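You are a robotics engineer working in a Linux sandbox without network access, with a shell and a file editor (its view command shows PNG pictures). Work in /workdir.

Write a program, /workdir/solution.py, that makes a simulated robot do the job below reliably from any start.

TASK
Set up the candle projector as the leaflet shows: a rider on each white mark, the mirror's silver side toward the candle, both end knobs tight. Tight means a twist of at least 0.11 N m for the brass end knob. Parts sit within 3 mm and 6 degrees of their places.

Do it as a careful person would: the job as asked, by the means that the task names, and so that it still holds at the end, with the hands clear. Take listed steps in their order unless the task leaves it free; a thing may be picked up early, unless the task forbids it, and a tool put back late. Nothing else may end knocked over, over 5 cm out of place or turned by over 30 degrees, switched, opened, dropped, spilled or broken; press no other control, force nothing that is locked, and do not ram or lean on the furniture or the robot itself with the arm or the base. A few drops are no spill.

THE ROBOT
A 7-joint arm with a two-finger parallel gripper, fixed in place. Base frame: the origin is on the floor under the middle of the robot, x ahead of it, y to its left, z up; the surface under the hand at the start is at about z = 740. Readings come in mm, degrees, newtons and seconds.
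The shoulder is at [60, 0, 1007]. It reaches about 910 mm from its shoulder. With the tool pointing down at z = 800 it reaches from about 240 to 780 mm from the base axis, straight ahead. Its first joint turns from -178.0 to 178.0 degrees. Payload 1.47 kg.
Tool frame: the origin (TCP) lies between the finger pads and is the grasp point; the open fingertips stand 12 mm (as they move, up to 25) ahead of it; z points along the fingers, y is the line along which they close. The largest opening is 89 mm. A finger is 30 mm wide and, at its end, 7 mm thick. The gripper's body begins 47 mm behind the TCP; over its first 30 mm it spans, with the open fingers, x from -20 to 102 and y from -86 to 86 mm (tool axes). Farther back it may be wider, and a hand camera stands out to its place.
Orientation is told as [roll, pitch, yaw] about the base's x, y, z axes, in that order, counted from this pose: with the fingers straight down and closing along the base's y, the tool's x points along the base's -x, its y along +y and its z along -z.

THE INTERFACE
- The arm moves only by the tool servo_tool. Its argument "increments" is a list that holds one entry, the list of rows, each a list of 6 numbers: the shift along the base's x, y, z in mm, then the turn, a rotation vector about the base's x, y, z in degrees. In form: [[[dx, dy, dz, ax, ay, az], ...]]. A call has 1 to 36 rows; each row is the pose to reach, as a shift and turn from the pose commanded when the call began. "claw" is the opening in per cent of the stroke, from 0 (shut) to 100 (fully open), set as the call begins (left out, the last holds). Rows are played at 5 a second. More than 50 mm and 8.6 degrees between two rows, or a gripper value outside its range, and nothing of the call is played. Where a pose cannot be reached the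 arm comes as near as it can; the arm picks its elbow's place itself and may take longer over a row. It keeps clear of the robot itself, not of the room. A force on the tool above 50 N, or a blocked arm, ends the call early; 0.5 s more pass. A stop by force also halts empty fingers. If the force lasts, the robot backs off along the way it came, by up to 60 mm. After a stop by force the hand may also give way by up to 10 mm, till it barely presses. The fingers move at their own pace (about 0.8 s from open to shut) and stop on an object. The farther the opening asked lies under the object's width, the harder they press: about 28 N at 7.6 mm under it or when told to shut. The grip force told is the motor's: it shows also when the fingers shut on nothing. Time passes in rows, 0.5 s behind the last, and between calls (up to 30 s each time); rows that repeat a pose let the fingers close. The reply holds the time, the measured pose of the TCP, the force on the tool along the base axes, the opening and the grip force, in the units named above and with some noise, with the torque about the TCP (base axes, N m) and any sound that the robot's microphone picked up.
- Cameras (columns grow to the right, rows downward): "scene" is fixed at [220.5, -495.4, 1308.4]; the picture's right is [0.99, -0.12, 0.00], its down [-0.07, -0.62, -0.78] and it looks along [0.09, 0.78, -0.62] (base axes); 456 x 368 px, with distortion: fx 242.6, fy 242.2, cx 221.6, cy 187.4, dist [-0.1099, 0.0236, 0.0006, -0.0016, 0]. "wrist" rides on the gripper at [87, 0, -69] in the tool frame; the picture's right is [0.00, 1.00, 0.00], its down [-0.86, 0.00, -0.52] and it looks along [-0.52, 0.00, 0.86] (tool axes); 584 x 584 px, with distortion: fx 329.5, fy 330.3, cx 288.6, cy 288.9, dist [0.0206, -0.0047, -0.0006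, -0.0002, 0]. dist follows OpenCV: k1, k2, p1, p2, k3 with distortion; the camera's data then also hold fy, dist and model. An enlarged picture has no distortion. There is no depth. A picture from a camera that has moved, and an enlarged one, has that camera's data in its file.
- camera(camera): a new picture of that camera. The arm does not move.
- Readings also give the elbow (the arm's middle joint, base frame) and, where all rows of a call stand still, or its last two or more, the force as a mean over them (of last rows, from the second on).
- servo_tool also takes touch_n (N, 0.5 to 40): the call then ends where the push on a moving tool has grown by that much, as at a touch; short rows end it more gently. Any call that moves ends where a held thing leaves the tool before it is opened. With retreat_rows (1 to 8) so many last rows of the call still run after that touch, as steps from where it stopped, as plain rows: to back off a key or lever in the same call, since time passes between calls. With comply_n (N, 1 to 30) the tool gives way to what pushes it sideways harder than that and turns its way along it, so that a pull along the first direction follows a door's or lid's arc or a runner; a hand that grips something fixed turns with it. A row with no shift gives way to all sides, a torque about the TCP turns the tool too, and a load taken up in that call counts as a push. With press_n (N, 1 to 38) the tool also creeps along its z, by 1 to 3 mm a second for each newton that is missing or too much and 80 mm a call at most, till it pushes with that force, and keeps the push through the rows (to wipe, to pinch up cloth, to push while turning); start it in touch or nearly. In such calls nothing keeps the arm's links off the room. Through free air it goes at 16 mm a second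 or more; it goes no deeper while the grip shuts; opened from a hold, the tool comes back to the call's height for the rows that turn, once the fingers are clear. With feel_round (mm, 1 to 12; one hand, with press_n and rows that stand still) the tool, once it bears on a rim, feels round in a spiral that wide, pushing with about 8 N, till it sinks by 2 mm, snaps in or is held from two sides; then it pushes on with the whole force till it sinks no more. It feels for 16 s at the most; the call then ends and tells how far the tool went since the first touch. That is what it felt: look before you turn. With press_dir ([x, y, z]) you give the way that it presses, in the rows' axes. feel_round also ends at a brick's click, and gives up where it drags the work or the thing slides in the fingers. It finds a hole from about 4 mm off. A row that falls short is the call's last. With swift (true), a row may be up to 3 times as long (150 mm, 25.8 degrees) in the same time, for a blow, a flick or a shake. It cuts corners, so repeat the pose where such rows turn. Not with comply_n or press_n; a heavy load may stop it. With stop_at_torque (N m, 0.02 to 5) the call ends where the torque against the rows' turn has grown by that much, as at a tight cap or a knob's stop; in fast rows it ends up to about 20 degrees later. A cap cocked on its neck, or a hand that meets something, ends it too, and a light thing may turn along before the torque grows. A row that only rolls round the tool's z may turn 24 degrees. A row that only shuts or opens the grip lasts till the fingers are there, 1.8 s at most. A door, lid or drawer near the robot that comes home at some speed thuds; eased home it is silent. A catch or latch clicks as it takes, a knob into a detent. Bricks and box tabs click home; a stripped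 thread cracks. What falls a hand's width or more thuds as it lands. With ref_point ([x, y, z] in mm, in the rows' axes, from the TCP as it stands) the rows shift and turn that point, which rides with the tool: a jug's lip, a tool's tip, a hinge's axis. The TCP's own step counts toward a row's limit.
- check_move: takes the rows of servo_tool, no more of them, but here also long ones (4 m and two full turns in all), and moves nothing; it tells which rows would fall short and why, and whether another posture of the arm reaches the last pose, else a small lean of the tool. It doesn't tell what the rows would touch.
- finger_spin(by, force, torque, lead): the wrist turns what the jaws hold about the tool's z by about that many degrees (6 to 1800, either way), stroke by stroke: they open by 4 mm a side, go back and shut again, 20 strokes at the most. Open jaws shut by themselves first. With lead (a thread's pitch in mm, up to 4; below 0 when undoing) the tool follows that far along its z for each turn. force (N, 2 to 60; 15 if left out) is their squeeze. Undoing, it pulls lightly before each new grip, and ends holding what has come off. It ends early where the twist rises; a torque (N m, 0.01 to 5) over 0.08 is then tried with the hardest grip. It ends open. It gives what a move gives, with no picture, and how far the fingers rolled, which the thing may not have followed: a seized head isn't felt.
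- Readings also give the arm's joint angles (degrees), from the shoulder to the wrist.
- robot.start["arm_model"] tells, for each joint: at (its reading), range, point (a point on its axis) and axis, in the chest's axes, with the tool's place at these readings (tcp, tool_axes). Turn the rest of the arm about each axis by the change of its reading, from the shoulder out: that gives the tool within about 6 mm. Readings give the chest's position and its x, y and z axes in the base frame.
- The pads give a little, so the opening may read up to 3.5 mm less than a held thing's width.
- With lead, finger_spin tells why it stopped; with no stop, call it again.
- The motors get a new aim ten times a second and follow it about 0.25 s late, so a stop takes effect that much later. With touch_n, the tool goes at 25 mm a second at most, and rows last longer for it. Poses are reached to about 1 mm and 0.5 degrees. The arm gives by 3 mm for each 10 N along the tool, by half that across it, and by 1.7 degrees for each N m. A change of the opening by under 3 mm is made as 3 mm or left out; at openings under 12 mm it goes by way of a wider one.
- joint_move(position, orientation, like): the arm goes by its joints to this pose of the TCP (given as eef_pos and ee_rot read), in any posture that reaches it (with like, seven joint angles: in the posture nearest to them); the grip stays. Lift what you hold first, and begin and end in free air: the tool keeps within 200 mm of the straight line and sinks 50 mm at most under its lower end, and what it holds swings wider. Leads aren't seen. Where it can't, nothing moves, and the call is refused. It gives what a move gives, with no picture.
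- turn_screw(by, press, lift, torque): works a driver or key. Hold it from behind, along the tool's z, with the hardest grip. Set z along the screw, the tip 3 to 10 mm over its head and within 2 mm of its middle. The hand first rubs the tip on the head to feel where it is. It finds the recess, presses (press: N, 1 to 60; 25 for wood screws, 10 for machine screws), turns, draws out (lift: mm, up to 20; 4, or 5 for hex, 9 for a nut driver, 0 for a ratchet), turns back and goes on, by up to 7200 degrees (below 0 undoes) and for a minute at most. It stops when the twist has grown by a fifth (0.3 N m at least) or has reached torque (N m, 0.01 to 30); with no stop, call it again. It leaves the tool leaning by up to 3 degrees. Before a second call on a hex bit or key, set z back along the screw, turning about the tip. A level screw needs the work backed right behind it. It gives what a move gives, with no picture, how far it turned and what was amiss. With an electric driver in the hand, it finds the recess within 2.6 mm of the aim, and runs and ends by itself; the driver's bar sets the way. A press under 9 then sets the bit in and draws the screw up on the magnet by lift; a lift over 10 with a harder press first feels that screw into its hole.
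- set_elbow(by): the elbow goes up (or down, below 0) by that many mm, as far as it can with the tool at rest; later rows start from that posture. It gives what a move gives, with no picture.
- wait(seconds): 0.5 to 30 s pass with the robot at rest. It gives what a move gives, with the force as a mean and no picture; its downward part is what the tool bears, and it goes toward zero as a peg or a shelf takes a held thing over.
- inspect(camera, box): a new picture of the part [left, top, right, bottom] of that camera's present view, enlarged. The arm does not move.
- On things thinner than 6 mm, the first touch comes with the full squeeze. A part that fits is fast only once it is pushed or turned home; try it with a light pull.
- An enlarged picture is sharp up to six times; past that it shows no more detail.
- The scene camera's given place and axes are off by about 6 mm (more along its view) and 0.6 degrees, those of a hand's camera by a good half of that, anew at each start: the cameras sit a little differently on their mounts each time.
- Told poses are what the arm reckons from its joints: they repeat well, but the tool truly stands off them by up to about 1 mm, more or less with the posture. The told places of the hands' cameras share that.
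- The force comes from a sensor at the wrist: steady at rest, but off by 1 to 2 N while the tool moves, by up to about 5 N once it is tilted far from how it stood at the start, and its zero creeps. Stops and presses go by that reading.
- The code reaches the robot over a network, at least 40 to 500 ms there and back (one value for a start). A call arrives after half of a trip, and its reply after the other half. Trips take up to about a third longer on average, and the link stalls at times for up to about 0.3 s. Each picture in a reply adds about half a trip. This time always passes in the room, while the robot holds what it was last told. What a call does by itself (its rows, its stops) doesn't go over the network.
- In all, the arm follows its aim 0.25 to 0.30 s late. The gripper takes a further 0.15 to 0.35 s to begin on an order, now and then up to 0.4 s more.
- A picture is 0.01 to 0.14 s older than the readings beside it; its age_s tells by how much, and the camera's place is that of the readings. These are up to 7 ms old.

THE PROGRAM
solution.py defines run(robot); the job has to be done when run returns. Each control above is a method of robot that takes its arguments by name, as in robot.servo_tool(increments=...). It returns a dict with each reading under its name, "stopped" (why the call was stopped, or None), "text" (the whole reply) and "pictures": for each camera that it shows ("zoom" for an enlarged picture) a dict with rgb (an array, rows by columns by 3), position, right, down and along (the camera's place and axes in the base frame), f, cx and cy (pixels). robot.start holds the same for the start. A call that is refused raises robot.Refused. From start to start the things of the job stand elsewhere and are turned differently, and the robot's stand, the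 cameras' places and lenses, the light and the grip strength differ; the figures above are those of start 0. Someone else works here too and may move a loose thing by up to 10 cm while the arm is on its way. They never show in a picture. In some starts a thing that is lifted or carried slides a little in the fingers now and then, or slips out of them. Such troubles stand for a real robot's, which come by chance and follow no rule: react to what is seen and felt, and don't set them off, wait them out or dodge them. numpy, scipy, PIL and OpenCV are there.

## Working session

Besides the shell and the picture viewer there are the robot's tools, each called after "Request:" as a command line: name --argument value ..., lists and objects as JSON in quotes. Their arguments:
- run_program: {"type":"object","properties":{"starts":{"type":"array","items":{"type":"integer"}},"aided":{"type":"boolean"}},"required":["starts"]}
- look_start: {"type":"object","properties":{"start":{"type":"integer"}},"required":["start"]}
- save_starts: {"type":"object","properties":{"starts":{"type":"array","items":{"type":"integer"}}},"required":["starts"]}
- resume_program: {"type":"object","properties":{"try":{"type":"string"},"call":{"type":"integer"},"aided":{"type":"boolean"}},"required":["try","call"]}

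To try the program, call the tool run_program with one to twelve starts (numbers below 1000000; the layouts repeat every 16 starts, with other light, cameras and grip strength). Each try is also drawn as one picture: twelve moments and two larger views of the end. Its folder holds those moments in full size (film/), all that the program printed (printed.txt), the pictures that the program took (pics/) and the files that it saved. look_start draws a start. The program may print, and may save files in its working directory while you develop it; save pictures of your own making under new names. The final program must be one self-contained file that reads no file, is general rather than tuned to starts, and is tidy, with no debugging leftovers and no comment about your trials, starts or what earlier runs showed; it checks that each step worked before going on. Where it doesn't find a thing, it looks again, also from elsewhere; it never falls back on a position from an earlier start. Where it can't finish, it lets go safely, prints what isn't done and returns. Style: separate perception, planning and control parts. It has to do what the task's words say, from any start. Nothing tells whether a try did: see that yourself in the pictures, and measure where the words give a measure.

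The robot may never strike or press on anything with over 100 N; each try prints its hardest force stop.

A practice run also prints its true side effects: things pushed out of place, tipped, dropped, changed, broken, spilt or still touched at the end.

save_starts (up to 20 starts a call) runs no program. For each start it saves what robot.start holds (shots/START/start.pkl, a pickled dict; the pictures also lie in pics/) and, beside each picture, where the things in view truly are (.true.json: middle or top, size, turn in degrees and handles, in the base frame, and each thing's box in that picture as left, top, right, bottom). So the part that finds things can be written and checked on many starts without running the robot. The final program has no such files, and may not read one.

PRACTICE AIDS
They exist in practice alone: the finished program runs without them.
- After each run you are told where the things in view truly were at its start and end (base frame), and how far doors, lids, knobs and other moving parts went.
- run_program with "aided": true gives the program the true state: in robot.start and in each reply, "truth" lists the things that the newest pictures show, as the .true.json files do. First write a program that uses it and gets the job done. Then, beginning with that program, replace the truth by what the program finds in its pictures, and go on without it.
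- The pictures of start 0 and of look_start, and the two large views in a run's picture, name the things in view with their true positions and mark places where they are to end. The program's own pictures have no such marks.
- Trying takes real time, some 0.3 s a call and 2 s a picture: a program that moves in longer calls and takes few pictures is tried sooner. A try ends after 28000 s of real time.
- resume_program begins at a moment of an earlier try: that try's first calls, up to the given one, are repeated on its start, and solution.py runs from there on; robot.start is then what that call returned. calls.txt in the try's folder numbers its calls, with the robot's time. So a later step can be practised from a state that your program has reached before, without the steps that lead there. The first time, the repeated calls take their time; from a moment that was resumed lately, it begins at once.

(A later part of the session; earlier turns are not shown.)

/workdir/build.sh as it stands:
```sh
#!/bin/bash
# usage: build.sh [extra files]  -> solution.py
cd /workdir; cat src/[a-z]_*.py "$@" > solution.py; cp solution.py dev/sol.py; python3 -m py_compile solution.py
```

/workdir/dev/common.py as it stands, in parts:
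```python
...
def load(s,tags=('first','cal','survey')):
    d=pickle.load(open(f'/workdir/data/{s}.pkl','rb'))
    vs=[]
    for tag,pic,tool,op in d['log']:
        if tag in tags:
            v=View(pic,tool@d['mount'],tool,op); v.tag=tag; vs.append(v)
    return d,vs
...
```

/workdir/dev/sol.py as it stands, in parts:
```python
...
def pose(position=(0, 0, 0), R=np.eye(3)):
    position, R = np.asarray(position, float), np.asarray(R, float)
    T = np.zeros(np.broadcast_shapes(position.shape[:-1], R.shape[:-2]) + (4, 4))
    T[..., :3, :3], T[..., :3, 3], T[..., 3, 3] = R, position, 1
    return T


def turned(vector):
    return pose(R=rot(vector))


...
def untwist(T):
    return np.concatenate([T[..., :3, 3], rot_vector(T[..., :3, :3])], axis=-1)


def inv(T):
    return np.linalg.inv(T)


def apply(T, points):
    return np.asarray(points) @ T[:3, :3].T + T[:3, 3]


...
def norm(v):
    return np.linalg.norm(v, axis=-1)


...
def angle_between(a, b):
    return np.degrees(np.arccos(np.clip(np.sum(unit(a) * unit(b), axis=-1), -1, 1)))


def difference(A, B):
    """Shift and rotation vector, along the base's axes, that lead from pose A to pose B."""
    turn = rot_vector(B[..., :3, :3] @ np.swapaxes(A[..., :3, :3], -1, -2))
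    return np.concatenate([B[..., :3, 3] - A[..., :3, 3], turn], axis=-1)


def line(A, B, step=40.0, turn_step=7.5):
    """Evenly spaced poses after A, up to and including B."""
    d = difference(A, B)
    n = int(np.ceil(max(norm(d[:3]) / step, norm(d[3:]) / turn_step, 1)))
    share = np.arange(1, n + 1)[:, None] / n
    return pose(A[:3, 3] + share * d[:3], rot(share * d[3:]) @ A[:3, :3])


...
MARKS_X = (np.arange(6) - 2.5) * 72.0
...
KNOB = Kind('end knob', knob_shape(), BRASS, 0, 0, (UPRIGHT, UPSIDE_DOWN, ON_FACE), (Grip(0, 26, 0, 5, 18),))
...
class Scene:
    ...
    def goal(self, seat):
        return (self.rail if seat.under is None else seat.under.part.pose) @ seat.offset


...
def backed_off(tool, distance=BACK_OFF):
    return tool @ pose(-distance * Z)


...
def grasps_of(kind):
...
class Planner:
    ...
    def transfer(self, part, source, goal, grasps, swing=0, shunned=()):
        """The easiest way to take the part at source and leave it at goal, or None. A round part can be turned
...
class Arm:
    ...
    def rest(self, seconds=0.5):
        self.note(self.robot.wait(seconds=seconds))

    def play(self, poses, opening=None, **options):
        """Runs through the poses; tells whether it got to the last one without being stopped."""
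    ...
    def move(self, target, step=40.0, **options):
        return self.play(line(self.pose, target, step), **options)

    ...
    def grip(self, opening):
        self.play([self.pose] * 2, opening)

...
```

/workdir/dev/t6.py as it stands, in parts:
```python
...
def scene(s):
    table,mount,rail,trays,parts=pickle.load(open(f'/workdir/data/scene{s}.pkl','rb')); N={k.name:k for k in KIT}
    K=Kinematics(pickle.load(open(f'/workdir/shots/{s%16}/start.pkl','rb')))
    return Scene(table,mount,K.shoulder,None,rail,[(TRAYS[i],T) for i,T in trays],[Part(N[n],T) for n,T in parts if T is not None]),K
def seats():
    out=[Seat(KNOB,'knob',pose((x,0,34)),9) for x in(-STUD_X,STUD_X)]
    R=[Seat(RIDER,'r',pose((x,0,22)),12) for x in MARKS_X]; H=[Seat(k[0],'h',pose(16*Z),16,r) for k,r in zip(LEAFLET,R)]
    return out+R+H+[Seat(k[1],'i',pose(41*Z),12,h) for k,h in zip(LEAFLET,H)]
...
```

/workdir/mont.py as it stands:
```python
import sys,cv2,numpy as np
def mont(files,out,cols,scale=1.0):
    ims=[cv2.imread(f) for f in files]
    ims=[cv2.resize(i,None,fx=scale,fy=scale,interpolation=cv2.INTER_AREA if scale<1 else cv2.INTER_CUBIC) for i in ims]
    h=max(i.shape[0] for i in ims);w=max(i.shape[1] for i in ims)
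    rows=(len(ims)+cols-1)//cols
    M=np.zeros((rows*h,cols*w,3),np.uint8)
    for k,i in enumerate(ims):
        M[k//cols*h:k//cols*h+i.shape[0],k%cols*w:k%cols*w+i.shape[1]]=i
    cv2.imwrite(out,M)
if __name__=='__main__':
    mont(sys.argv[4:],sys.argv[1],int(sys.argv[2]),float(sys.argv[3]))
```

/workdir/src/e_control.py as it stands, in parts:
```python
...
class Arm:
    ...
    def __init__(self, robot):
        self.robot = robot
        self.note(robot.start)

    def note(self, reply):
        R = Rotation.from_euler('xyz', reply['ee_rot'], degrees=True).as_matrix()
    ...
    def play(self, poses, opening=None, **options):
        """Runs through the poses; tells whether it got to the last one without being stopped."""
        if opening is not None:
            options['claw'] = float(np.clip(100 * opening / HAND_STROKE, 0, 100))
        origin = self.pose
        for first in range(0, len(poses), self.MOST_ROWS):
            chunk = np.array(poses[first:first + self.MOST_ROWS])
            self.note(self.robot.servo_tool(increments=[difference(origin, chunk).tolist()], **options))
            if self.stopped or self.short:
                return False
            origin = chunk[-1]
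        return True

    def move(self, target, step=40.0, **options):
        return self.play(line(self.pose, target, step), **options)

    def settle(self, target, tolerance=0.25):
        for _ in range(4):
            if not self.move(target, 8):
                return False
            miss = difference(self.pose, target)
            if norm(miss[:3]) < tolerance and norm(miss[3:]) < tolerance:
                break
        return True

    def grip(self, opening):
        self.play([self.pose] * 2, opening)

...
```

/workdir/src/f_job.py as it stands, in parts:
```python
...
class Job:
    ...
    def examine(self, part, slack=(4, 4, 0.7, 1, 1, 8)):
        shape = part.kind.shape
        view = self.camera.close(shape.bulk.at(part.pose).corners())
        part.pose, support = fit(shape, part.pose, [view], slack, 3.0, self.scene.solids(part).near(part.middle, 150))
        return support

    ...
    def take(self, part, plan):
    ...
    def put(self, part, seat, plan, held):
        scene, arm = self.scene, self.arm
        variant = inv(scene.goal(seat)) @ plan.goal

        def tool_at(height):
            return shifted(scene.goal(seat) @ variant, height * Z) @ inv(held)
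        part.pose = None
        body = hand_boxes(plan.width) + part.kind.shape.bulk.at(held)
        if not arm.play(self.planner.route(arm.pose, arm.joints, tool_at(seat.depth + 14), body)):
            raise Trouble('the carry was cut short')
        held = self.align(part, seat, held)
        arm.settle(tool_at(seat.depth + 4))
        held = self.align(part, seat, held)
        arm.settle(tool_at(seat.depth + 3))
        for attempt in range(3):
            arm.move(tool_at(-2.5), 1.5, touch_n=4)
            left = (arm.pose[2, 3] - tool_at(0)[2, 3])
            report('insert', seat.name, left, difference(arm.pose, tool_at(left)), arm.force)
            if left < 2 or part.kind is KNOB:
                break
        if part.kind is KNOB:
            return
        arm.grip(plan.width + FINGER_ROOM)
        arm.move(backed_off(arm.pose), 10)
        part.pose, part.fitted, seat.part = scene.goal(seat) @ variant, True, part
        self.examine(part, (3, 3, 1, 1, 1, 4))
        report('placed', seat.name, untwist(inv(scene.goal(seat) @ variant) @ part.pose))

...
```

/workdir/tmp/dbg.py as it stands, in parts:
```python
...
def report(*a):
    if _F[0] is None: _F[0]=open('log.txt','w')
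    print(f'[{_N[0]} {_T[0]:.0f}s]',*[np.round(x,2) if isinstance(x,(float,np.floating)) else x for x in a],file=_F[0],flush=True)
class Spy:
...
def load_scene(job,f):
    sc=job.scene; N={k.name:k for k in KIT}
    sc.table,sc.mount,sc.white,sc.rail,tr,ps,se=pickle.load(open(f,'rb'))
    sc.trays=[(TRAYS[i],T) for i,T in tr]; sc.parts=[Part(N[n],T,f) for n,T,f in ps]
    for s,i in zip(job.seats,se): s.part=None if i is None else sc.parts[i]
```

View /workdir/runs/016_start0/film.png

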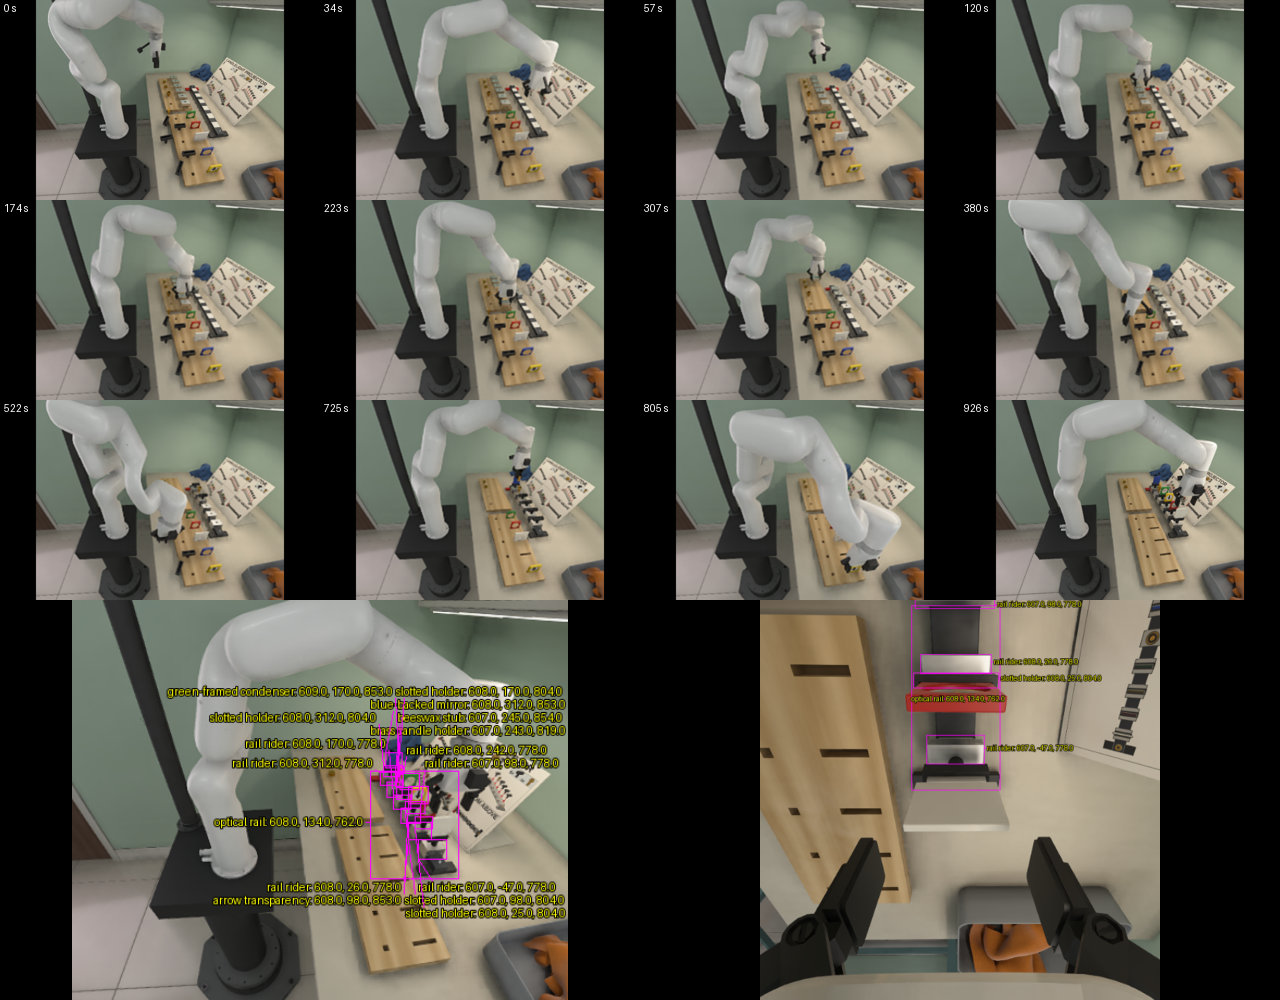

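```bash
cd /workdir && python3 mont.py tmp/m.png 3 0.9 runs/016_start0/z{0324,0338,0344,0355,0533,0554}.jpg; ls runs/016_start0/scene*
```

```text
runs/016_start0/scene.pkl
runs/016_start0/scene119.pkl
runs/016_start0/scene153.pkl
runs/016_start0/scene187.pkl
runs/016_start0/scene220.pkl
runs/016_start0/scene254.pkl
runs/016_start0/scene288.pkl
runs/016_start0/scene319.pkl
runs/016_start0/scene355.pkl
runs/016_start0/scene390.pkl
runs/016_start0/scene425.pkl
runs/016_start0/scene459.pkl
runs/016_start0/scene493.pkl
runs/016_start0/scene528.pkl
runs/016_start0/scene565.pkl
runs/016_start0/scene599.pkl
runs/016_start0/scene631.pkl
runs/016_start0/scene665.pkl
runs/016_start0/scene699.pkl
```

View /workdir/tmp/m.png

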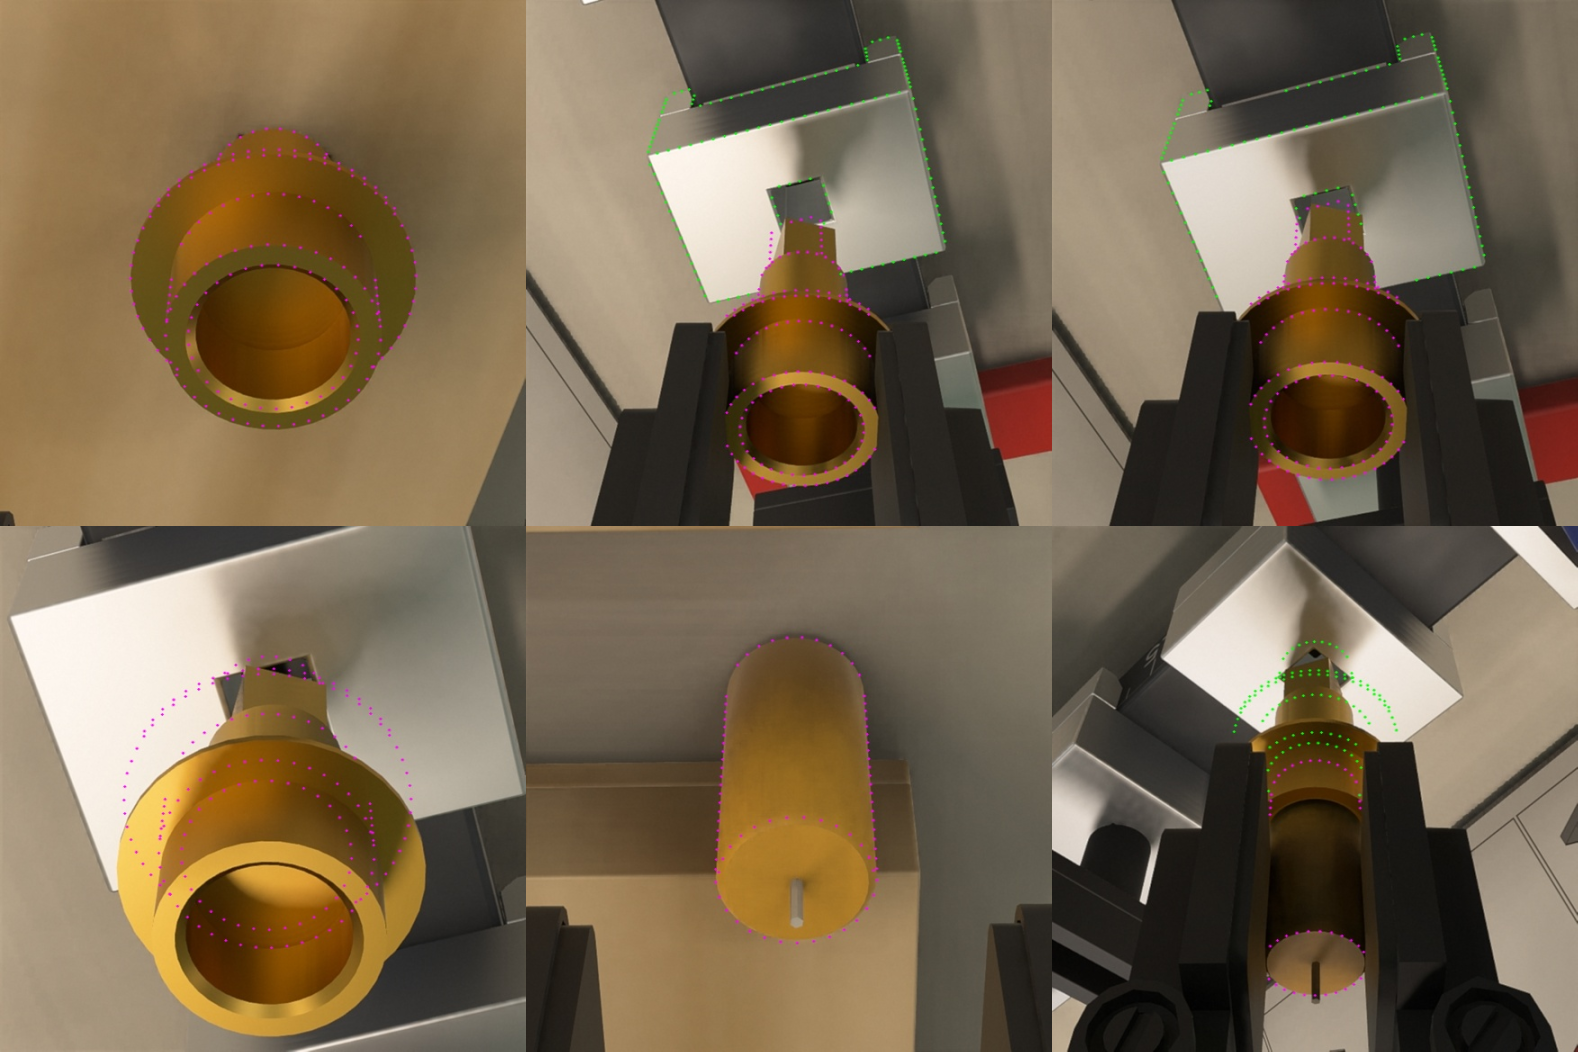

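```bash
cd /workdir/runs/016_start0 && awk '$1>=520 && $1<=600' arm.txt | sed -E 's/ T \[[^]]*\]//; s/ q \[[^]]*\]//' | cut -c1-175 | awk 'NR<=9 || (NR>=20 && NR<=42)'; cd /workdir/dev; python3 - <<'EOF'
from common import *
import glob,re
for f in sorted(glob.glob('/workdir/runs/016_start0/scene[0-9]*.pkl'),key=lambda f:int(re.findall(r'(\d+)\.pkl',f)[0]))[5::3]:
    t,m,w,rail,tr,ps,se=pickle.load(open(f,'rb'))
    print(f[-12:],rail[:3,3],[round(apply(inv(rail),ps[i][1][:3,3])[0]-x,1) for i,x in zip(se[2:8],MARKS_X) if i is not None], ps[se[2]][1][:3,3])
EOF
```

```text
520 servo (1, [-0.0, -0.2, -1.3, -0.2, -0.1, -0.3])  [607.6, 311.7, 879.4] [-0.3, -0.4, 89.6] F [0.4, -0.1, -0.4] w 49.9 
521 servo (1, [0.4, -0.1, -0.2, -0.1, 0.4, -0.3])  [608.7, 311.6, 879.0] [0.3, 0.0, 89.1] F [0.3, 0.1, -0.2] w 49.9 
522 servo (1, [-0.7, -0.0, 0.2, 0.3, -0.2, 0.2])  [607.5, 311.5, 879.1] [-0.3, -0.4, 89.6] F [0.2, -0.2, -0.2] w 49.9 
523 servo (1, [0.5, 0.1, 0.1, -0.1, 0.4, -0.3])  [608.8, 311.7, 879.2] [0.2, -0.5, 89.1] F [0.0, 0.1, -0.2] w 49.9 
524 servo (12, [-0.8, -0.1, -17.5, -0.2, -0.1, 0.2]) {'touch_n': 4} [608.3, 311.8, 863.8] [0.1, 0.0, 89.1] F [-0.1, -0.3, 2.8] w 49.9 
525 servo (2, [0.0, 0.0, 0.0, 0.0, 0.0, 0.0]) {'claw': 69.9} [607.1, 311.8, 861.9] [0.1, 0.0, 89.1] F [0.1, -0.2, 0.0] w 62.0 
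526 servo (6, [0.1, -0.0, 55.0, 0.0, 0.0, 0.0])  [607.5, 311.6, 916.8] [0.1, -0.1, 89.1] F [0.2, 0.1, -0.3] w 62.0 
527 wait  {'seconds': 0.5} [607.5, 311.5, 916.5] [0.1, 0.0, 89.1] F [0.3, -0.1, -0.1] w 62.0 
529 servo (1, [0.0, 0.0, 11.7, 0.0, 0.0, 0.0])  [607.1, 311.1, 927.8] [0.2, 0.0, 89.1] F [0.0, -0.3, -0.9] w 62.0 
541 servo (1, [-0.2, -0.3, -0.4, 0.1, -0.3, -0.1])  [366.7, 92.7, 780.6] [-0.3, -0.9, 89.5] F [0.5, -0.1, 0.0] w 27.9 
542 servo (1, [0.0, 0.5, 0.9, -0.3, 0.3, 0.5])  [367.2, 93.6, 781.9] [0.3, -0.5, 90.1] F [0.2, -0.2, -0.1] w 27.9 
543 servo (2, [0.0, 0.0, 0.0, 0.0, 0.0, 0.0]) {'claw': 0.0} [367.1, 93.6, 781.8] [0.3, -0.5, 90.1] F [0.4, -0.1, 0.1] w 15.2 
544 servo (5, [0.0, 0.0, 30.0, 0.0, 0.0, 0.0])  [366.5, 93.6, 811.9] [0.3, -0.5, 90.1] F [0.4, -0.3, -0.2] w 15.2 
545 servo (36, [207.8, 139.8, 132.1, -0.8, 1.0, -160.4])  [574.0, 233.5, 943.7] [0.0, 0.3, -70.5] F [0.5, 0.0, 0.0] w 15.2 
546 servo (6, [26.0, 17.5, -58.1, 0.0, -0.1, 24.9])  [600.0, 251.3, 886.2] [-0.1, 0.2, -45.5] F [0.2, -0.1, 0.1] w 15.2 
547 wait  {'seconds': 0.5} [600.0, 251.4, 886.3] [-0.1, 0.2, -45.5] F [0.2, -0.1, -0.2] w 15.2 
549 servo (2, [-1.3, 0.4, -10.9, -0.5, -0.7, 0.1])  [599.4, 250.5, 875.5] [0.3, -0.7, -45.0] F [0.6, -0.1, 1.0] w 15.2 
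550 servo (1, [-0.7, 1.3, -0.1, -0.1, 0.2, -0.4])  [598.5, 252.3, 875.7] [-0.4, -0.6, -45.6] F [0.4, -0.5, 1.7] w 15.2 
551 servo (1, [0.2, -0.5, -0.3, 0.3, -0.4, 0.2])  [598.4, 252.0, 875.6] [0.3, -0.8, -45.0] F [0.2, -0.1, 2.0] w 15.2 
552 servo (1, [0.3, -0.2, -0.2, -0.1, 0.3, -0.4])  [598.7, 251.8, 875.4] [0.0, -0.5, -45.6] F [0.4, -0.1, 2.7] w 15.2 
553 wait  {'seconds': 0.5} [598.7, 251.8, 875.4] [0.0, -0.5, -45.6] F [0.5, -0.2, 2.5] w 15.2 
555 servo (1, [-0.7, 0.5, -0.7, -1.3, -1.3, 0.2])  [597.8, 251.9, 874.7] [0.0, -2.2, -45.1] F [0.4, 0.0, 2.3] w 15.2 
556 servo (1, [0.2, 0.4, -0.0, -0.1, -0.1, -0.3])  [598.2, 252.5, 874.6] [-0.1, -2.3, -45.6] F [0.0, -0.7, 2.8] w 15.2 
557 servo (1, [-0.2, -0.2, 0.1, 0.1, -0.1, 0.3])  [598.2, 252.3, 874.6] [0.0, -2.2, -45.6] F [0.1, -0.4, 2.8] w 15.2 
558 servo (1, [-0.2, -0.0, 0.1, -0.1, -0.1, 0.2])  [597.9, 252.3, 874.6] [0.2, -2.7, -45.1] F [-0.2, -0.2, 2.6] w 15.2 
559 servo (12, [0.1, -0.0, -17.4, 0.1, 0.4, -0.3]) {'touch_n': 4} [598.0, 252.4, 874.6] [0.2, -2.6, -45.1] F [-0.1, -0.1, 1.2] w 15.2 ["stopped in row 4: the force on the tool
560 servo (12, [0.0, -0.1, -17.4, 0.1, 0.3, -0.3]) {'touch_n': 4} [598.3, 252.6, 874.7] [0.1, -2.6, -45.2] F [0.1, -0.1, 0.8] w 15.2 ["stopped in row 4: the force on the tool 
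561 servo (12, [-0.3, -0.3, -17.5, 0.1, 0.3, -0.2]) {'touch_n': 4} [598.1, 252.5, 874.6] [0.1, -2.6, -45.2] F [0.0, -0.2, 0.6] w 15.2 ["stopped in row 4: the force on the tool
562 servo (2, [0.0, 0.0, 0.0, 0.0, 0.0, 0.0]) {'claw': 31.6} [598.1, 252.5, 874.6] [0.1, -2.6, -45.2] F [0.2, 0.1, -0.2] w 28.5 
563 servo (6, [-1.8, 1.7, 54.9, 0.0, 0.0, 0.0])  [595.8, 253.9, 930.0] [0.2, -2.6, -45.2] F [0.3, -0.2, -0.2] w 28.5 
564 wait  {'seconds': 0.5} [595.9, 253.8, 929.7] [0.1, -2.6, -45.2] F [0.3, -0.2, -0.1] w 28.5 
566 servo (1, [0.0, 0.0, 0.0, 0.0, 0.0, 0.0])  [595.9, 253.8, 929.7] [0.1, -2.6, -45.2] F [0.3, -0.1, -0.2] w 28.5 
scene288.pkl [607.01 133.71 740.26] [np.float64(0.9), np.float64(-0.1), np.float64(-0.2), np.float64(-0.2), np.float64(-0.2), np.float64(0.1)] [607.7  312.82 761.46]
scene390.pkl [607.01 133.71 740.26] [np.float64(1.3), np.float64(-0.7), np.float64(-0.3), np.float64(-0.2), np.float64(-0.2), np.float64(0.1)] [607.75 312.44 761.22]
scene493.pkl [607.01 133.71 740.26] [np.float64(1.3), np.float64(-0.7), np.float64(-0.3), np.float64(-0.2), np.float64(0.2), np.float64(0.2)] [607.75 312.44 761.22]
scene599.pkl [607.01 133.71 740.26] [np.float64(1.3), np.float64(-0.7), np.float64(-0.3), np.float64(-0.2), np.float64(0.2), np.float64(0.2)] [607.75 312.44 761.22]
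scene699.pkl [607.01 133.71 740.26] [np.float64(1.3), np.float64(-0.7), np.float64(-0.3), np.float64(-0.2), np.float64(0.2), np.float64(0.2)] [607.75 312.44 761.22]
```

```bash
cd /workdir/runs/016_start0 && head -22 log.txt | cut -c1-150; awk '$1>=113 && $1<=118 || $1>=313 && $1<=318' arm.txt | sed -E 's/ T \[[^]]*\]//; s/ q \[[^]]*\]//' | cut -c1-175; cd /workdir/dev; python3 - <<'EOF'
from common import *
for n in (119,153,187,220,254,288,319):
    t,m,w,rail,tr,ps,se=pickle.load(open(f'/workdir/runs/016_start0/scene{n}.pkl','rb'))
    print(n,untwist(rail),[ps[i][1][:3,3] for i in se[2:4] if i is not None])
EOF
```

```text
[85 85s] survey [] [607.55 133.69 740.09   0.04  -0.03 -90.1 ]
[85 85s] == the rider on mark 1
[90 120s]    fit rider 0.96 [-0.82  0.31 -0.31  0.07 -0.08  0.3 ]
[104 141s]    fit rider 0.93 [ 0.45  0.08 -0.43  0.07  0.89 -0.03]
[104 141s]    fit rail 0.96 [ 0.02 -0.03  0.05 -0.    0.    0.06]
[110 145s]    fit rider 0.92 [ 0.12  0.01 -0.07  0.01  0.07 -0.01]
[110 145s]    fit rail 0.98 [ 0.21  0.01  0.03 -0.   -0.    0.04]
[115 152s] insert the rider on mark 1 -0.17 [ 0.18  0.38  0.   -0.14  0.18 -0.04] [-0.2 -0.3  0.4]
[119 157s]    fit rider 0.92 [ 0.18 -0.67 -0.74  0.1  -0.02 -0.04]
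[119 157s] placed the rider on mark 1 [-0.64 -0.19 -0.74 -0.02 -0.1  -0.04]
[119 157s] == the rider on mark 2
[124 166s]    fit rider 0.99 [-0.83  0.27 -0.09  0.06 -0.01  0.24]
[138 188s]    fit rider 0.94 [ 0.06  0.15 -0.27  0.07 -0.03 -0.02]
[138 188s]    fit rail 0.99 [-0.15 -0.11 -0.02 -0.   -0.    0.02]
[144 193s]    fit rider 0.92 [ 0.12  0.02 -0.07  0.04  0.03 -0.02]
[144 193s]    fit rail 0.93 [ 0.28  0.02  0.08 -0.   -0.    0.04]
[149 200s] insert the rider on mark 2 -0.35 [-0.89 -0.59  0.   -0.2   0.24  0.21] [-0.2 -0.3  0.4]
[153 205s]    fit rider 0.99 [ 0.63  0.45 -0.6   0.19 -0.01 -0.49]
[153 205s] placed the rider on mark 2 [-0.51  0.64 -0.6   0.01  0.19 -0.49]
[153 205s] == the rider on mark 3
[158 212s]    fit rider 0.98 [-0.1  -0.17 -0.43  0.19 -0.11 -0.08]
[172 233s]    fit rider 0.86 [ 0.39  0.12 -0.54  0.03  0.68  0.  ]
113 servo (1, [-0.2, 0.4, -0.5, -0.0, -0.0, -0.2])  [607.5, 312.3, 806.9] [0.1, -0.9, -90.3] F [0.0, -0.1, -1.5] w 56.1 
114 servo (1, [-0.1, 0.6, 0.5, -0.0, -0.0, 0.3])  [607.9, 313.7, 807.7] [0.1, -0.9, -89.8] F [-0.2, 0.0, -1.4] w 56.1 
115 servo (12, [-0.5, -0.8, -17.8, -0.0, -0.0, -0.2]) {'touch_n': 4} [607.2, 312.5, 792.2] [0.3, -0.8, -90.0] F [-0.2, -0.3, 0.4] w 56.1 ["stopped in row 12: the force on the 
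116 servo (2, [0.0, 0.0, 0.0, 0.0, 0.0, 0.0]) {'claw': 76.7} [607.2, 312.5, 792.2] [0.3, -0.8, -90.0] F [-0.1, -0.3, -0.2] w 68.8 
117 servo (6, [-0.3, 0.8, 55.0, 0.0, 0.0, 0.0])  [606.4, 314.0, 847.5] [0.3, -0.8, -90.0] F [-0.1, 0.1, -0.2] w 68.8 
118 wait  {'seconds': 0.5} [606.5, 313.8, 847.1] [0.3, -0.8, -90.0] F [0.0, 0.0, -0.2] w 68.8 
313 servo (1, [-0.7, 0.0, -0.1, -0.1, 0.3, -0.2])  [607.4, 314.9, 847.2] [0.8, -10.6, -90.7] F [0.0, 0.0, 0.1] w 58.0 
314 servo (1, [0.1, -0.1, 0.7, -0.1, 0.3, 0.3])  [607.4, 314.4, 847.5] [0.0, -10.8, -90.0] F [-0.1, 0.3, 0.0] w 58.0 
315 servo (15, [0.1, 0.4, -21.1, 0.1, -0.5, -0.2]) {'touch_n': 4} [607.5, 314.6, 829.8] [0.6, -10.7, -90.6] F [-1.5, -0.6, 3.3] w 58.0 
316 servo (2, [0.0, 0.0, 0.0, 0.0, 0.0, 0.0]) {'claw': 78.9} [607.7, 314.8, 826.6] [0.6, -10.7, -90.6] F [0.0, -0.3, 0.1] w 70.1 
317 servo (6, [-0.5, 10.2, 54.0, 0.0, 0.0, 0.0])  [606.5, 325.2, 881.5] [0.6, -10.7, -90.6] F [0.0, -0.4, 0.2] w 70.1 
318 wait  {'seconds': 0.5} [606.5, 325.2, 881.0] [0.6, -10.7, -90.6] F [0.0, -0.2, -0.1] w 70.1 
119 [607.53 133.46 740.17   0.04  -0.03 -90.  ] [array([607.7 , 312.82, 761.46])]
153 [607.44 133.33 740.23   0.04  -0.03 -89.94] [array([607.7 , 312.82, 761.46]), array([607.95, 241.83, 761.65])]
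187 [607.12 133.62 740.24   0.04  -0.02 -89.97] [array([607.7 , 312.82, 761.46]), array([607.95, 241.83, 761.65])]
220 [607.12 133.77 740.27   0.04  -0.02 -90.  ] [array([607.7 , 312.82, 761.46]), array([607.95, 241.83, 761.65])]
254 [606.9  133.68 740.26   0.04  -0.02 -90.04] [array([607.7 , 312.82, 761.46]), array([607.95, 241.83, 761.65])]
288 [607.01 133.71 740.26   0.04  -0.02 -90.06] [array([607.7 , 312.82, 761.46]), array([607.95, 241.83, 761.65])]
319 [607.01 133.71 740.26   0.04  -0.02 -90.06] [array([607.75, 312.44, 761.22]), array([607.95, 241.83, 761.65])]
```

```bash
cd /workdir && cat >> tmp/dbg.py <<'EOF'
def resumed(robot,layout,scene_file):
    spy=Spy(robot); st=pickle.load(open(f'/workdir/shots/{layout}/start.pkl','rb'))
    now=robot.wait(seconds=0.5); pic=robot.camera(camera='wrist')['pictures']['wrist']
    spy.start={**st,**now,'pictures':{'wrist':pic,'scene':st['pictures']['scene']}}
    job=Job(spy); load_scene(job,scene_file); return job
EOF
cat > tmp/r2.py <<'EOF'
def run(robot):
    job=resumed(robot,0,'/workdir/runs/016_start0/scene.pkl'); arm=job.arm; sc=job.scene
    try:
        seat=job.seats[0]; goal=sc.goal(seat)
        part=[p for p in sc.parts if p.kind is KNOB][0]
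        plan=job.planner.transfer(part,part.pose,goal,grasps_of(KNOB),3)
        held=job.take(part,plan); job.put(part,seat,plan,held)
        axis=apply(arm.pose@held,(0,0,10)); T0=arm.pose
        report('tilt',angle_between(T0[:3,2],-Z),axis,sc.goal(seat)[:3,3],T0[:3,3])
        def at(a,dz): return pose(axis+dz*Z)@turned(Z*a)@pose(-axis)@T0
        def tw(): return (arm.torque+np.cross(arm.pose[:3,3]-axis,arm.force)/1000)[2]
        def ang(): return difference(T0,arm.pose)[5]
        total=0; a=0
        for k in range(40):
            dz=-min(total/360+2,9)
            step=8 if total<2100 else 2
            ok=arm.play([arm.pose]*5+[at(x,dz) for x in np.arange(a,-45.1,-step)],0,stop_at_torque=0.06)
            total+=a-ang(); report(k,ok,total,ang(),tw(),arm.force,arm.pose[2,3],arm.opening)
            if not ok:
                for j in range(14):
                    arm.play([pose(axis)@turned(Z*-1.5)@pose(-axis)@arm.pose]*3); arm.rest(); report('  step',ang(),tw(),arm.torque,arm.force)
                    if tw()>0.26: break
                arm.grip(38); arm.rest(); report('  open',ang(),tw(),arm.torque,arm.force)
                break
            arm.play([arm.pose]*4+[at(x,dz+1) for x in np.linspace(-45,45,13)[1:]],38); a=45
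        arm.move(backed_off(arm.pose),10); part.pose=sc.goal(seat); job.examine(part,(3,3,3,.5,.5,1)); report(untwist(inv(sc.goal(seat))@part.pose))
    except Exception:
        report(traceback.format_exc()); print(traceback.format_exc()[-600:])
    pickle.dump(_rec,open('fits.pkl','wb'))
EOF
sed -i 's/arm.move(tool_at(-2.5), 1.5, touch_n=4)/arm.move(tool_at(-7), 1.5, touch_n=4)/' src/f_job.py; ./build.sh tmp/dbg.py tmp/r2.py
```

```text
(no output)
```

Request:
resume_program --try "016_start0" --call 85

```text
start 0: the program ran to its end; ended at 174 s after 68 calls; force stops 0; side effects: none; picture: runs/017_start0/film.png
truly, at the start (base frame, mm): optical rail middle [608.0, 134.0, 762.0], turned -90.0 degrees; rail rider middle [481.0, 498.0, 780.0], turned -90.0 degrees; rail rider middle [481.0, 428.0, 780.0], turned -90.0 degrees; rail rider middle [481.0, 358.0, 780.0], turned -90.0 degrees; rail rider middle [481.0, 288.0, 780.0], turned -90.0 degrees; rail rider middle [481.0, 218.0, 780.0], turned -90.0 degrees; rail rider middle [481.0, 148.0, 780.0], turned -90.0 degrees; brass candle holder middle [394.0, 263.0, 774.0], turned -90.0 degrees; beeswax stub middle [367.0, 105.0, 761.0], turned 80.0 degrees; slotted holder middle [333.0, 6.0, 766.0], turned -29.0 degrees; blue-backed mirror middle [483.0, -207.0, 781.0], turned -90.0 degrees; slotted holder middle [397.0, -47.0, 774.0], turned -90.0 degrees; green-framed condenser middle [483.0, 33.0, 781.0], turned -90.0 degrees; slotted holder middle [314.0, -108.0, 766.0], turned 98.0 degrees; arrow transparency middle [483.0, -287.0, 781.0], turned -90.0 degrees; slotted holder middle [397.0, -207.0, 774.0], turned -90.0 degrees
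truly, at the end (base frame, mm): optical rail middle [607.0, 133.0, 762.0], turned -90.0 degrees; rail rider middle [481.0, 498.0, 780.0], turned -90.0 degrees; rail rider middle [481.0, 428.0, 780.0], turned -90.0 degrees; rail rider middle [481.0, 358.0, 780.0], turned -90.0 degrees; rail rider middle [481.0, 288.0, 780.0], turned -90.0 degrees; rail rider middle [481.0, 218.0, 780.0], turned -90.0 degrees; rail rider middle [481.0, 148.0, 780.0], turned -90.0 degrees; brass candle holder middle [394.0, 263.0, 774.0], turned -90.0 degrees; beeswax stub middle [367.0, 105.0, 761.0], turned 80.0 degrees; slotted holder middle [333.0, 6.0, 766.0], turned -29.0 degrees; blue-backed mirror middle [483.0, -207.0, 781.0], turned -90.0 degrees; slotted holder middle [397.0, -47.0, 774.0], turned -90.0 degrees; green-framed condenser middle [483.0, 33.0, 781.0], turned -90.0 degrees; slotted holder middle [314.0, -108.0, 766.0], turned 98.0 degrees; arrow transparency middle [483.0, -287.0, 781.0], turned -90.0 degrees; slotted holder middle [397.0, -207.0, 774.0], turned -90.0 degrees
```

```bash
cd /workdir; cat runs/017*/log.txt | cut -c1-160
```

```text
[5 101s]    fit end knob 1.00 [ 0.13 -0.14  0.11 -0.01  0.02 -0.  ]
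[19 116s]    fit end knob 1.00 [ 0.38  0.01  0.28 -0.   -0.01  0.  ]
[19 116s]    fit rail 0.87 [ 0.93  0.31 -0.01 -0.01 -0.    0.07]
[25 121s]    fit end knob 1.00 [ 0.05  0.01 -0.04  0.    0.04  0.  ]
[25 121s]    fit rail 0.90 [ 0.28  0.28 -0.06 -0.01 -0.    0.04]
[30 126s] insert the knob at the red foot 6.22 [ 1.03 -0.95  0.    0.12 -0.07  0.01] [-0.2  0.8 -0.4]
[30 126s] tilt 0.14 [607.23 362.   790.5 ] [608.09 361.48 774.04] [607.5 361.6 808.6]
[31 129s] 0 True 40.0 -40.0 0.03 [-3.   1.5  1.2] 808.3 25.1
[33 137s] 1 False 40.3 44.7 -0.02 [-0.3  0.8  0.1] 806.5 25.7
[35 139s]   step 43.5 0.03 [-0.01 -0.01  0.03] [-0.23  0.2  -0.3 ]
[37 141s]   step 42.1 0.03 [-0.03  0.02  0.03] [-0.17  0.03 -0.28]
[39 143s]   step 40.4 0.02 [0.02 0.   0.02] [-0.26 -0.13 -0.17]
[41 146s]   step 38.9 0.02 [-0.02  0.    0.02] [-0.17  0.19 -0.13]
[43 148s]   step 37.7 0.03 [0.01 0.01 0.03] [-0.28 -0.12 -0.09]
[45 150s]   step 36.0 0.02 [-0.03 -0.01  0.02] [-0.3  -0.08 -0.12]
[47 152s]   step 34.6 0.02 [0.   0.   0.02] [-0.06 -0.3  -0.05]
[49 155s]   step 32.9 0.02 [-0.01 -0.01  0.02] [-0.06 -0.27 -0.06]
[51 157s]   step 31.7 0.02 [-0.01  0.01  0.02] [-0.03 -0.17 -0.04]
[53 159s]   step 30.2 0.02 [0.01 0.01 0.02] [-0.05 -0.26 -0.14]
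[55 161s]   step 28.5 0.02 [-0.01  0.02  0.02] [-0.1  -0.1  -0.06]
[57 164s]   step 27.1 0.02 [0.02 0.   0.02] [-0.16 -0.24 -0.1 ]
[59 166s]   step 25.6 0.02 [-0.01 -0.02  0.02] [-0.31 -0.2  -0.01]
[61 168s]   step 24.2 0.02 [ 0.02 -0.04  0.02] [-0.44 -0.3  -0.02]
[63 171s]   open 23.7 -0.0 [ 0.02 -0.01  0.  ] [-0.14 -0.1  -0.12]
[66 174s]    fit end knob 0.93 [-0.34 -0.06  3.66 -0.04 -0.   -0.  ]
[66 174s] [ 0.07 -0.34  3.66  0.   -0.04  0.  ]
```

```bash
cd /workdir && python3 - <<'EOF'
s=open('tmp/r2.py').read()
s=s.replace("stop_at_torque=0.06","stop_at_torque=0.09").replace("            if not ok:\n","            a=ang()\n            if not ok and total<2200: continue\n            if not ok:\n")
open('tmp/r2.py','w').write(s)
EOF
./build.sh tmp/dbg.py tmp/r2.py
```

```text
(no output)
```

Request:
resume_program --try "016_start0" --call 85

```text
start 0: the program ran to its end; ended at 389 s after 98 calls; force stops 0; side effects: none; picture: runs/018_start0/film.png
truly, at the start (base frame, mm): optical rail middle [608.0, 134.0, 762.0], turned -90.0 degrees; rail rider middle [481.0, 498.0, 780.0], turned -90.0 degrees; rail rider middle [481.0, 428.0, 780.0], turned -90.0 degrees; rail rider middle [481.0, 358.0, 780.0], turned -90.0 degrees; rail rider middle [481.0, 288.0, 780.0], turned -90.0 degrees; rail rider middle [481.0, 218.0, 780.0], turned -90.0 degrees; rail rider middle [481.0, 148.0, 780.0], turned -90.0 degrees; brass candle holder middle [394.0, 263.0, 774.0], turned -90.0 degrees; beeswax stub middle [367.0, 105.0, 761.0], turned 80.0 degrees; slotted holder middle [333.0, 6.0, 766.0], turned -29.0 degrees; blue-backed mirror middle [483.0, -207.0, 781.0], turned -90.0 degrees; slotted holder middle [397.0, -47.0, 774.0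], turned -90.0 degrees; green-framed condenser middle [483.0, 33.0, 781.0], turned -90.0 degrees; slotted holder middle [314.0, -108.0, 766.0], turned 98.0 degrees; arrow transparency middle [483.0, -287.0, 781.0], turned -90.0 degrees; slotted holder middle [397.0, -207.0, 774.0], turned -90.0 degrees
truly, at the end (base frame, mm): optical rail middle [607.0, 134.0, 762.0], turned -90.0 degrees; rail rider middle [481.0, 498.0, 780.0], turned -90.0 degrees; rail rider middle [481.0, 428.0, 780.0], turned -90.0 degrees; rail rider middle [481.0, 358.0, 780.0], turned -90.0 degrees; rail rider middle [481.0, 288.0, 780.0], turned -90.0 degrees; rail rider middle [481.0, 218.0, 780.0], turned -90.0 degrees; rail rider middle [481.0, 148.0, 780.0], turned -90.0 degrees; brass candle holder middle [394.0, 263.0, 774.0], turned -90.0 degrees; beeswax stub middle [367.0, 105.0, 761.0], turned 80.0 degrees; slotted holder middle [333.0, 6.0, 766.0], turned -29.0 degrees; blue-backed mirror middle [483.0, -207.0, 781.0], turned -90.0 degrees; slotted holder middle [397.0, -47.0, 774.0], turned -90.0 degrees; green-framed condenser middle [483.0, 33.0, 781.0], turned -90.0 degrees; slotted holder middle [314.0, -108.0, 766.0], turned 98.0 degrees; arrow transparency middle [483.0, -287.0, 781.0], turned -90.0 degrees; slotted holder middle [397.0, -207.0, 774.0], turned -90.0 degrees
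```

```bash
cd /workdir; cat runs/018*/log.txt | cut -c1-160 | tail -n +6; grep -h "stop_at" runs/018*/arm.txt | tail -2
```

```text
[30 126s] insert the knob at the red foot 6.28 [ 0.46 -0.79  0.   -0.05 -0.3   0.27] [ 0.1  0.6 -0.1]
[30 126s] tilt 0.36 [607.64 361.93 790.55] [608.11 361.39 774.01] [607.9 361.6 808.7]
[31 129s] 0 True 39.8 -39.8 0.02 [-2.6  0.5  3.6] 808.6 25.1
[33 136s] 1 False 41.9 42.9 -0.01 [0.4 0.8 0.1] 806.4 25.7
[34 139s] 2 False 78.5 6.3 -0.02 [1.  0.2 0. ] 806.1 25.7
[35 141s] 3 False 88.6 -3.8 0.0 [ 0.4 -0.1  0.1] 806.0 25.1
[36 144s] 4 True 128.5 -43.7 0.01 [-1.5 -2.  -0.3] 806.1 25.1
[38 153s] 5 True 216.7 -43.2 0.02 [-0.9  0.   2.7] 807.5 25.7
[40 162s] 6 True 304.8 -43.1 0.03 [-3.9 -2.8  3.3] 806.6 25.7
[42 172s] 7 True 392.9 -43.1 -0.01 [-0.6 -0.4 -0.2] 805.6 25.7
[44 181s] 8 True 480.9 -43.0 0.02 [-0.9 -1.2  3.5] 806.6 26.0
[46 190s] 9 True 569.4 -43.5 0.01 [-0.7 -2.7 -0.1] 804.5 26.0
[48 199s] 10 True 657.5 -43.1 0.02 [-3.2 -3.2  3.7] 807.2 26.0
[50 208s] 11 True 745.7 -43.2 0.02 [-1.2 -2.9 -4.7] 803.6 26.0
[52 218s] 12 True 833.6 -42.9 0.02 [-3.5 -3.2  6.3] 807.9 26.0
[54 227s] 13 True 922.1 -43.5 -0.0 [ 0.  -0.3 -7.2] 802.1 25.7
[56 236s] 14 True 1009.9 -42.8 0.01 [0.1 2.2 5.3] 807.6 25.7
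[58 246s] 15 True 1098.2 -43.3 0.02 [ 1.2  3.4 -4. ] 801.5 25.1
[60 252s] 16 False 1098.0 45.2 0.0 [0.2 0.2 0.5] 807.6 25.1
[61 256s] 17 True 1185.9 -42.7 0.01 [-3.3 -1.9  6.4] 807.5 25.1
[63 263s] 18 False 1185.8 45.1 -0.01 [-1.1 -0.6  0.1] 800.9 25.1
[64 267s] 19 True 1274.0 -43.1 0.01 [ 0.2 -0.1 -6.8] 800.7 25.1
[66 276s] 20 True 1362.2 -43.2 0.02 [-1.4 -2.   7. ] 807.3 25.1
[68 286s] 21 True 1450.1 -42.9 -0.0 [ 0.2 -0.1 -5.7] 800.5 25.7
[70 296s] 22 True 1538.2 -43.1 0.02 [-0.8 -0.5  4.2] 805.4 25.7
[72 305s] 23 True 1626.0 -42.8 0.02 [ 1.8  3.4 -3.5] 800.4 25.7
[74 314s] 24 True 1714.1 -43.1 0.02 [-5.6 -5.2  7.5] 805.2 26.0
[76 324s] 25 True 1802.1 -43.0 0.02 [-2.5 -4.5  0.6] 800.5 25.7
[78 333s] 26 True 1890.3 -43.2 0.02 [-6.1 -4.5  4.1] 803.1 26.0
[80 342s] 27 True 1978.5 -43.2 0.03 [-4.2 -5.7  1.6] 800.8 26.0
[82 351s] 28 True 2066.79 -43.3 0.02 [-5.8 -7.2  3.1] 801.3 26.0
[84 360s] 29 True 2154.79 -43.0 0.1 [-4.1 -5.8  0.7] 800.8 25.1
[86 366s] 30 False 2154.89 44.9 -0.01 [ 0.4 -0.2  0.1] 802.2 25.1
[87 368s] 31 False 2156.39 43.4 -0.12 [-0.5  0.   0.5] 802.2 25.1
[89 381s] 32 False 2231.19 -31.4 -0.16 [-0.8  0.1  0. ] 800.1 25.1
[91 383s]   step -31.9 0.26 [-0.01  0.    0.26] [ 0.03 -0.03  0.19]
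[93 386s]   open -32.4 -0.01 [-0.02  0.01 -0.01] [0.11 0.13 0.1 ]
[96 388s]    fit end knob 0.99 [-0.81  1.12  0.56  0.01  0.   -0.  ]
[96 388s] [-1.12 -0.81  0.56 -0.    0.01 -0.  ]
88 servo (36, [-0.8, -0.7, -1.5, -0.1, 0.1, -60.0]) {'stop_at_torque': 0.1, 'claw': 0.0} [607.3, 361.3, 800.2] [-0.4, 0.3, -76.2] F [-2.6, -1.4, 0.7] T [-0.01, 0.02, 0.16] w 26.0 q [22, 49, 17, 75, -14, 59, -63] 
89 servo (14, [-0.2, -0.0, 0.0, -0.0, 0.0, -28.0]) {'stop_at_torque': 0.1, 'claw': 0.0} [606.9, 361.6, 800.1] [-0.3, 0.0, -91.7] F [-0.8, 0.1, 0.0] T [-0.02, 0.01, -0.16] w 25.1 q [24, 48, 14, 75, -12, 58, -48] ['stopped in row 10: the torque grew by the amount asked; the commanded pose is now the measured one']
```

```bash
cd /workdir && python3 - <<'EOF'
s=open('src/e_control.py').read()
s=s.replace("""        self.note(robot.start)
""","""        self.note(robot.start)
        self.aim = self.pose
""")
s=s.replace("""        origin = self.pose
        for first in range(0, len(poses), self.MOST_ROWS):
            chunk = np.array(poses[first:first + self.MOST_ROWS])
            self.note(self.robot.servo_tool(increments=[difference(origin, chunk).tolist()], **options))
            if self.stopped or self.short:
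                return False
            origin = chunk[-1]
        return True
""","""        for first in range(0, len(poses), self.MOST_ROWS):
            chunk = np.array(poses[first:first + self.MOST_ROWS])
            self.note(self.robot.servo_tool(increments=[difference(self.aim, chunk).tolist()], **options))
            self.aim = self.pose if self.stopped or self.short else chunk[-1]
            if self.stopped or self.short:
                return False
        return True
""")
s=s.replace("line(self.pose, target, step)","line(self.aim, target, step)").replace("self.play([self.pose] * 2, opening)","self.play([self.aim] * 2, opening)")
s=s.replace("""            return False
        return not self.stopped""","""            return False
        self.aim = self.pose if self.stopped else target
        return not self.stopped""")
s=s.replace("""        for _ in range(4):
            if not self.move(target, 8):
                return False
            miss = difference(self.pose, target)
            if norm(miss[:3]) < tolerance and norm(miss[3:]) < tolerance:
                break
        return True""","""        ok = self.move(target, 8)
        report('      settle', difference(target, self.pose))
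        return ok""")
open('src/e_control.py','w').write(s)
s=open('tmp/r2.py').read()
a=s.index("        total=0; a=0"); b=s.index("        arm.move(backed_off(arm.pose),10)")
s=s[:a]+"""        total=0; a=0; T0=arm.aim
        while total<2020:
            ok=arm.play([arm.aim]*5+[at(x,-total/360-1) for x in np.linspace(a,-45,12)[1:]],0,stop_at_torque=0.15)
            total+=a-ang(); report(ok,total,ang(),tw(),arm.force,arm.pose[2,3],arm.opening)
            arm.play([arm.aim]*4+[at(x,-total/360) for x in np.linspace(ang(),45,6)[1:]],38,swift=True); a=45
        for k in range(5):
            arm.grip(0); arm.rest(); report('closed',tw(),arm.force); t0=total
            for x in np.arange(40,-46,-5):
                arm.play([at(x+2.5,-t0/360),at(x,-t0/360)]); total=t0+45-ang(); report('  ',total,tw(),arm.force,arm.opening)
                if tw()>0.6: break
            big=tw()>0.6
            arm.play([arm.aim]*4+[at(x,-total/360) for x in np.linspace(ang(),45,6)[1:]],38,swift=True)
            if big: break
"""+s[b:]
open('tmp/r2.py','w').write(s)
EOF
./build.sh tmp/dbg.py tmp/r2.py
```

```text
(no output)
```

Request:
resume_program --try "016_start0" --call 85

```text
start 0: the program ran to its end; ended at 123 s after 22 calls; force stops 0; side effects: none; picture: runs/019_start0/film.png
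truly, at the start (base frame, mm): optical rail middle [608.0, 134.0, 762.0], turned -90.0 degrees; rail rider middle [481.0, 498.0, 780.0], turned -90.0 degrees; rail rider middle [481.0, 428.0, 780.0], turned -90.0 degrees; rail rider middle [481.0, 358.0, 780.0], turned -90.0 degrees; rail rider middle [481.0, 288.0, 780.0], turned -90.0 degrees; rail rider middle [481.0, 218.0, 780.0], turned -90.0 degrees; rail rider middle [481.0, 148.0, 780.0], turned -90.0 degrees; brass candle holder middle [394.0, 263.0, 774.0], turned -90.0 degrees; beeswax stub middle [367.0, 105.0, 761.0], turned 80.0 degrees; slotted holder middle [333.0, 6.0, 766.0], turned -29.0 degrees; blue-backed mirror middle [483.0, -207.0, 781.0], turned -90.0 degrees; slotted holder middle [397.0, -47.0, 774.0], turned -90.0 degrees; green-framed condenser middle [483.0, 33.0, 781.0], turned -90.0 degrees; slotted holder middle [314.0, -108.0, 766.0], turned 98.0 degrees; arrow transparency middle [483.0, -287.0, 781.0], turned -90.0 degrees; slotted holder middle [397.0, -207.0, 774.0], turned -90.0 degrees
truly, at the end (base frame, mm): optical rail middle [607.0, 134.0, 762.0], turned -90.0 degrees; rail rider middle [481.0, 498.0, 780.0], turned -90.0 degrees; rail rider middle [481.0, 428.0, 780.0], turned -90.0 degrees; rail rider middle [481.0, 358.0, 780.0], turned -90.0 degrees; rail rider middle [481.0, 288.0, 780.0], turned -90.0 degrees; rail rider middle [481.0, 218.0, 780.0], turned -90.0 degrees; rail rider middle [481.0, 148.0, 780.0], turned -90.0 degrees; brass candle holder middle [394.0, 263.0, 774.0], turned -90.0 degrees; beeswax stub middle [367.0, 105.0, 761.0], turned 80.0 degrees; slotted holder middle [333.0, 6.0, 766.0], turned -29.0 degrees; blue-backed mirror middle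 [483.0, -207.0, 781.0], turned -90.0 degrees; slotted holder middle [397.0, -47.0, 774.0], turned -90.0 degrees; green-framed condenser middle [483.0, 33.0, 781.0], turned -90.0 degrees; slotted holder middle [314.0, -108.0, 766.0], turned 98.0 degrees; arrow transparency middle [483.0, -287.0, 781.0], turned -90.0 degrees; slotted holder middle [397.0, -207.0, 774.0], turned -90.0 degrees
nc(a, 'round', decimals=decimals, out=out)
    return _wrapit(obj, method, *args, **kwds)
    result = getattr(arr, method)(*args, **kwds)
numpy._core._exceptions._UFuncOutputCastingError: Cannot cast ufunc 'multiply' output from dtype('float64') to dtype('bool') with casting rule 'same_kind'
```

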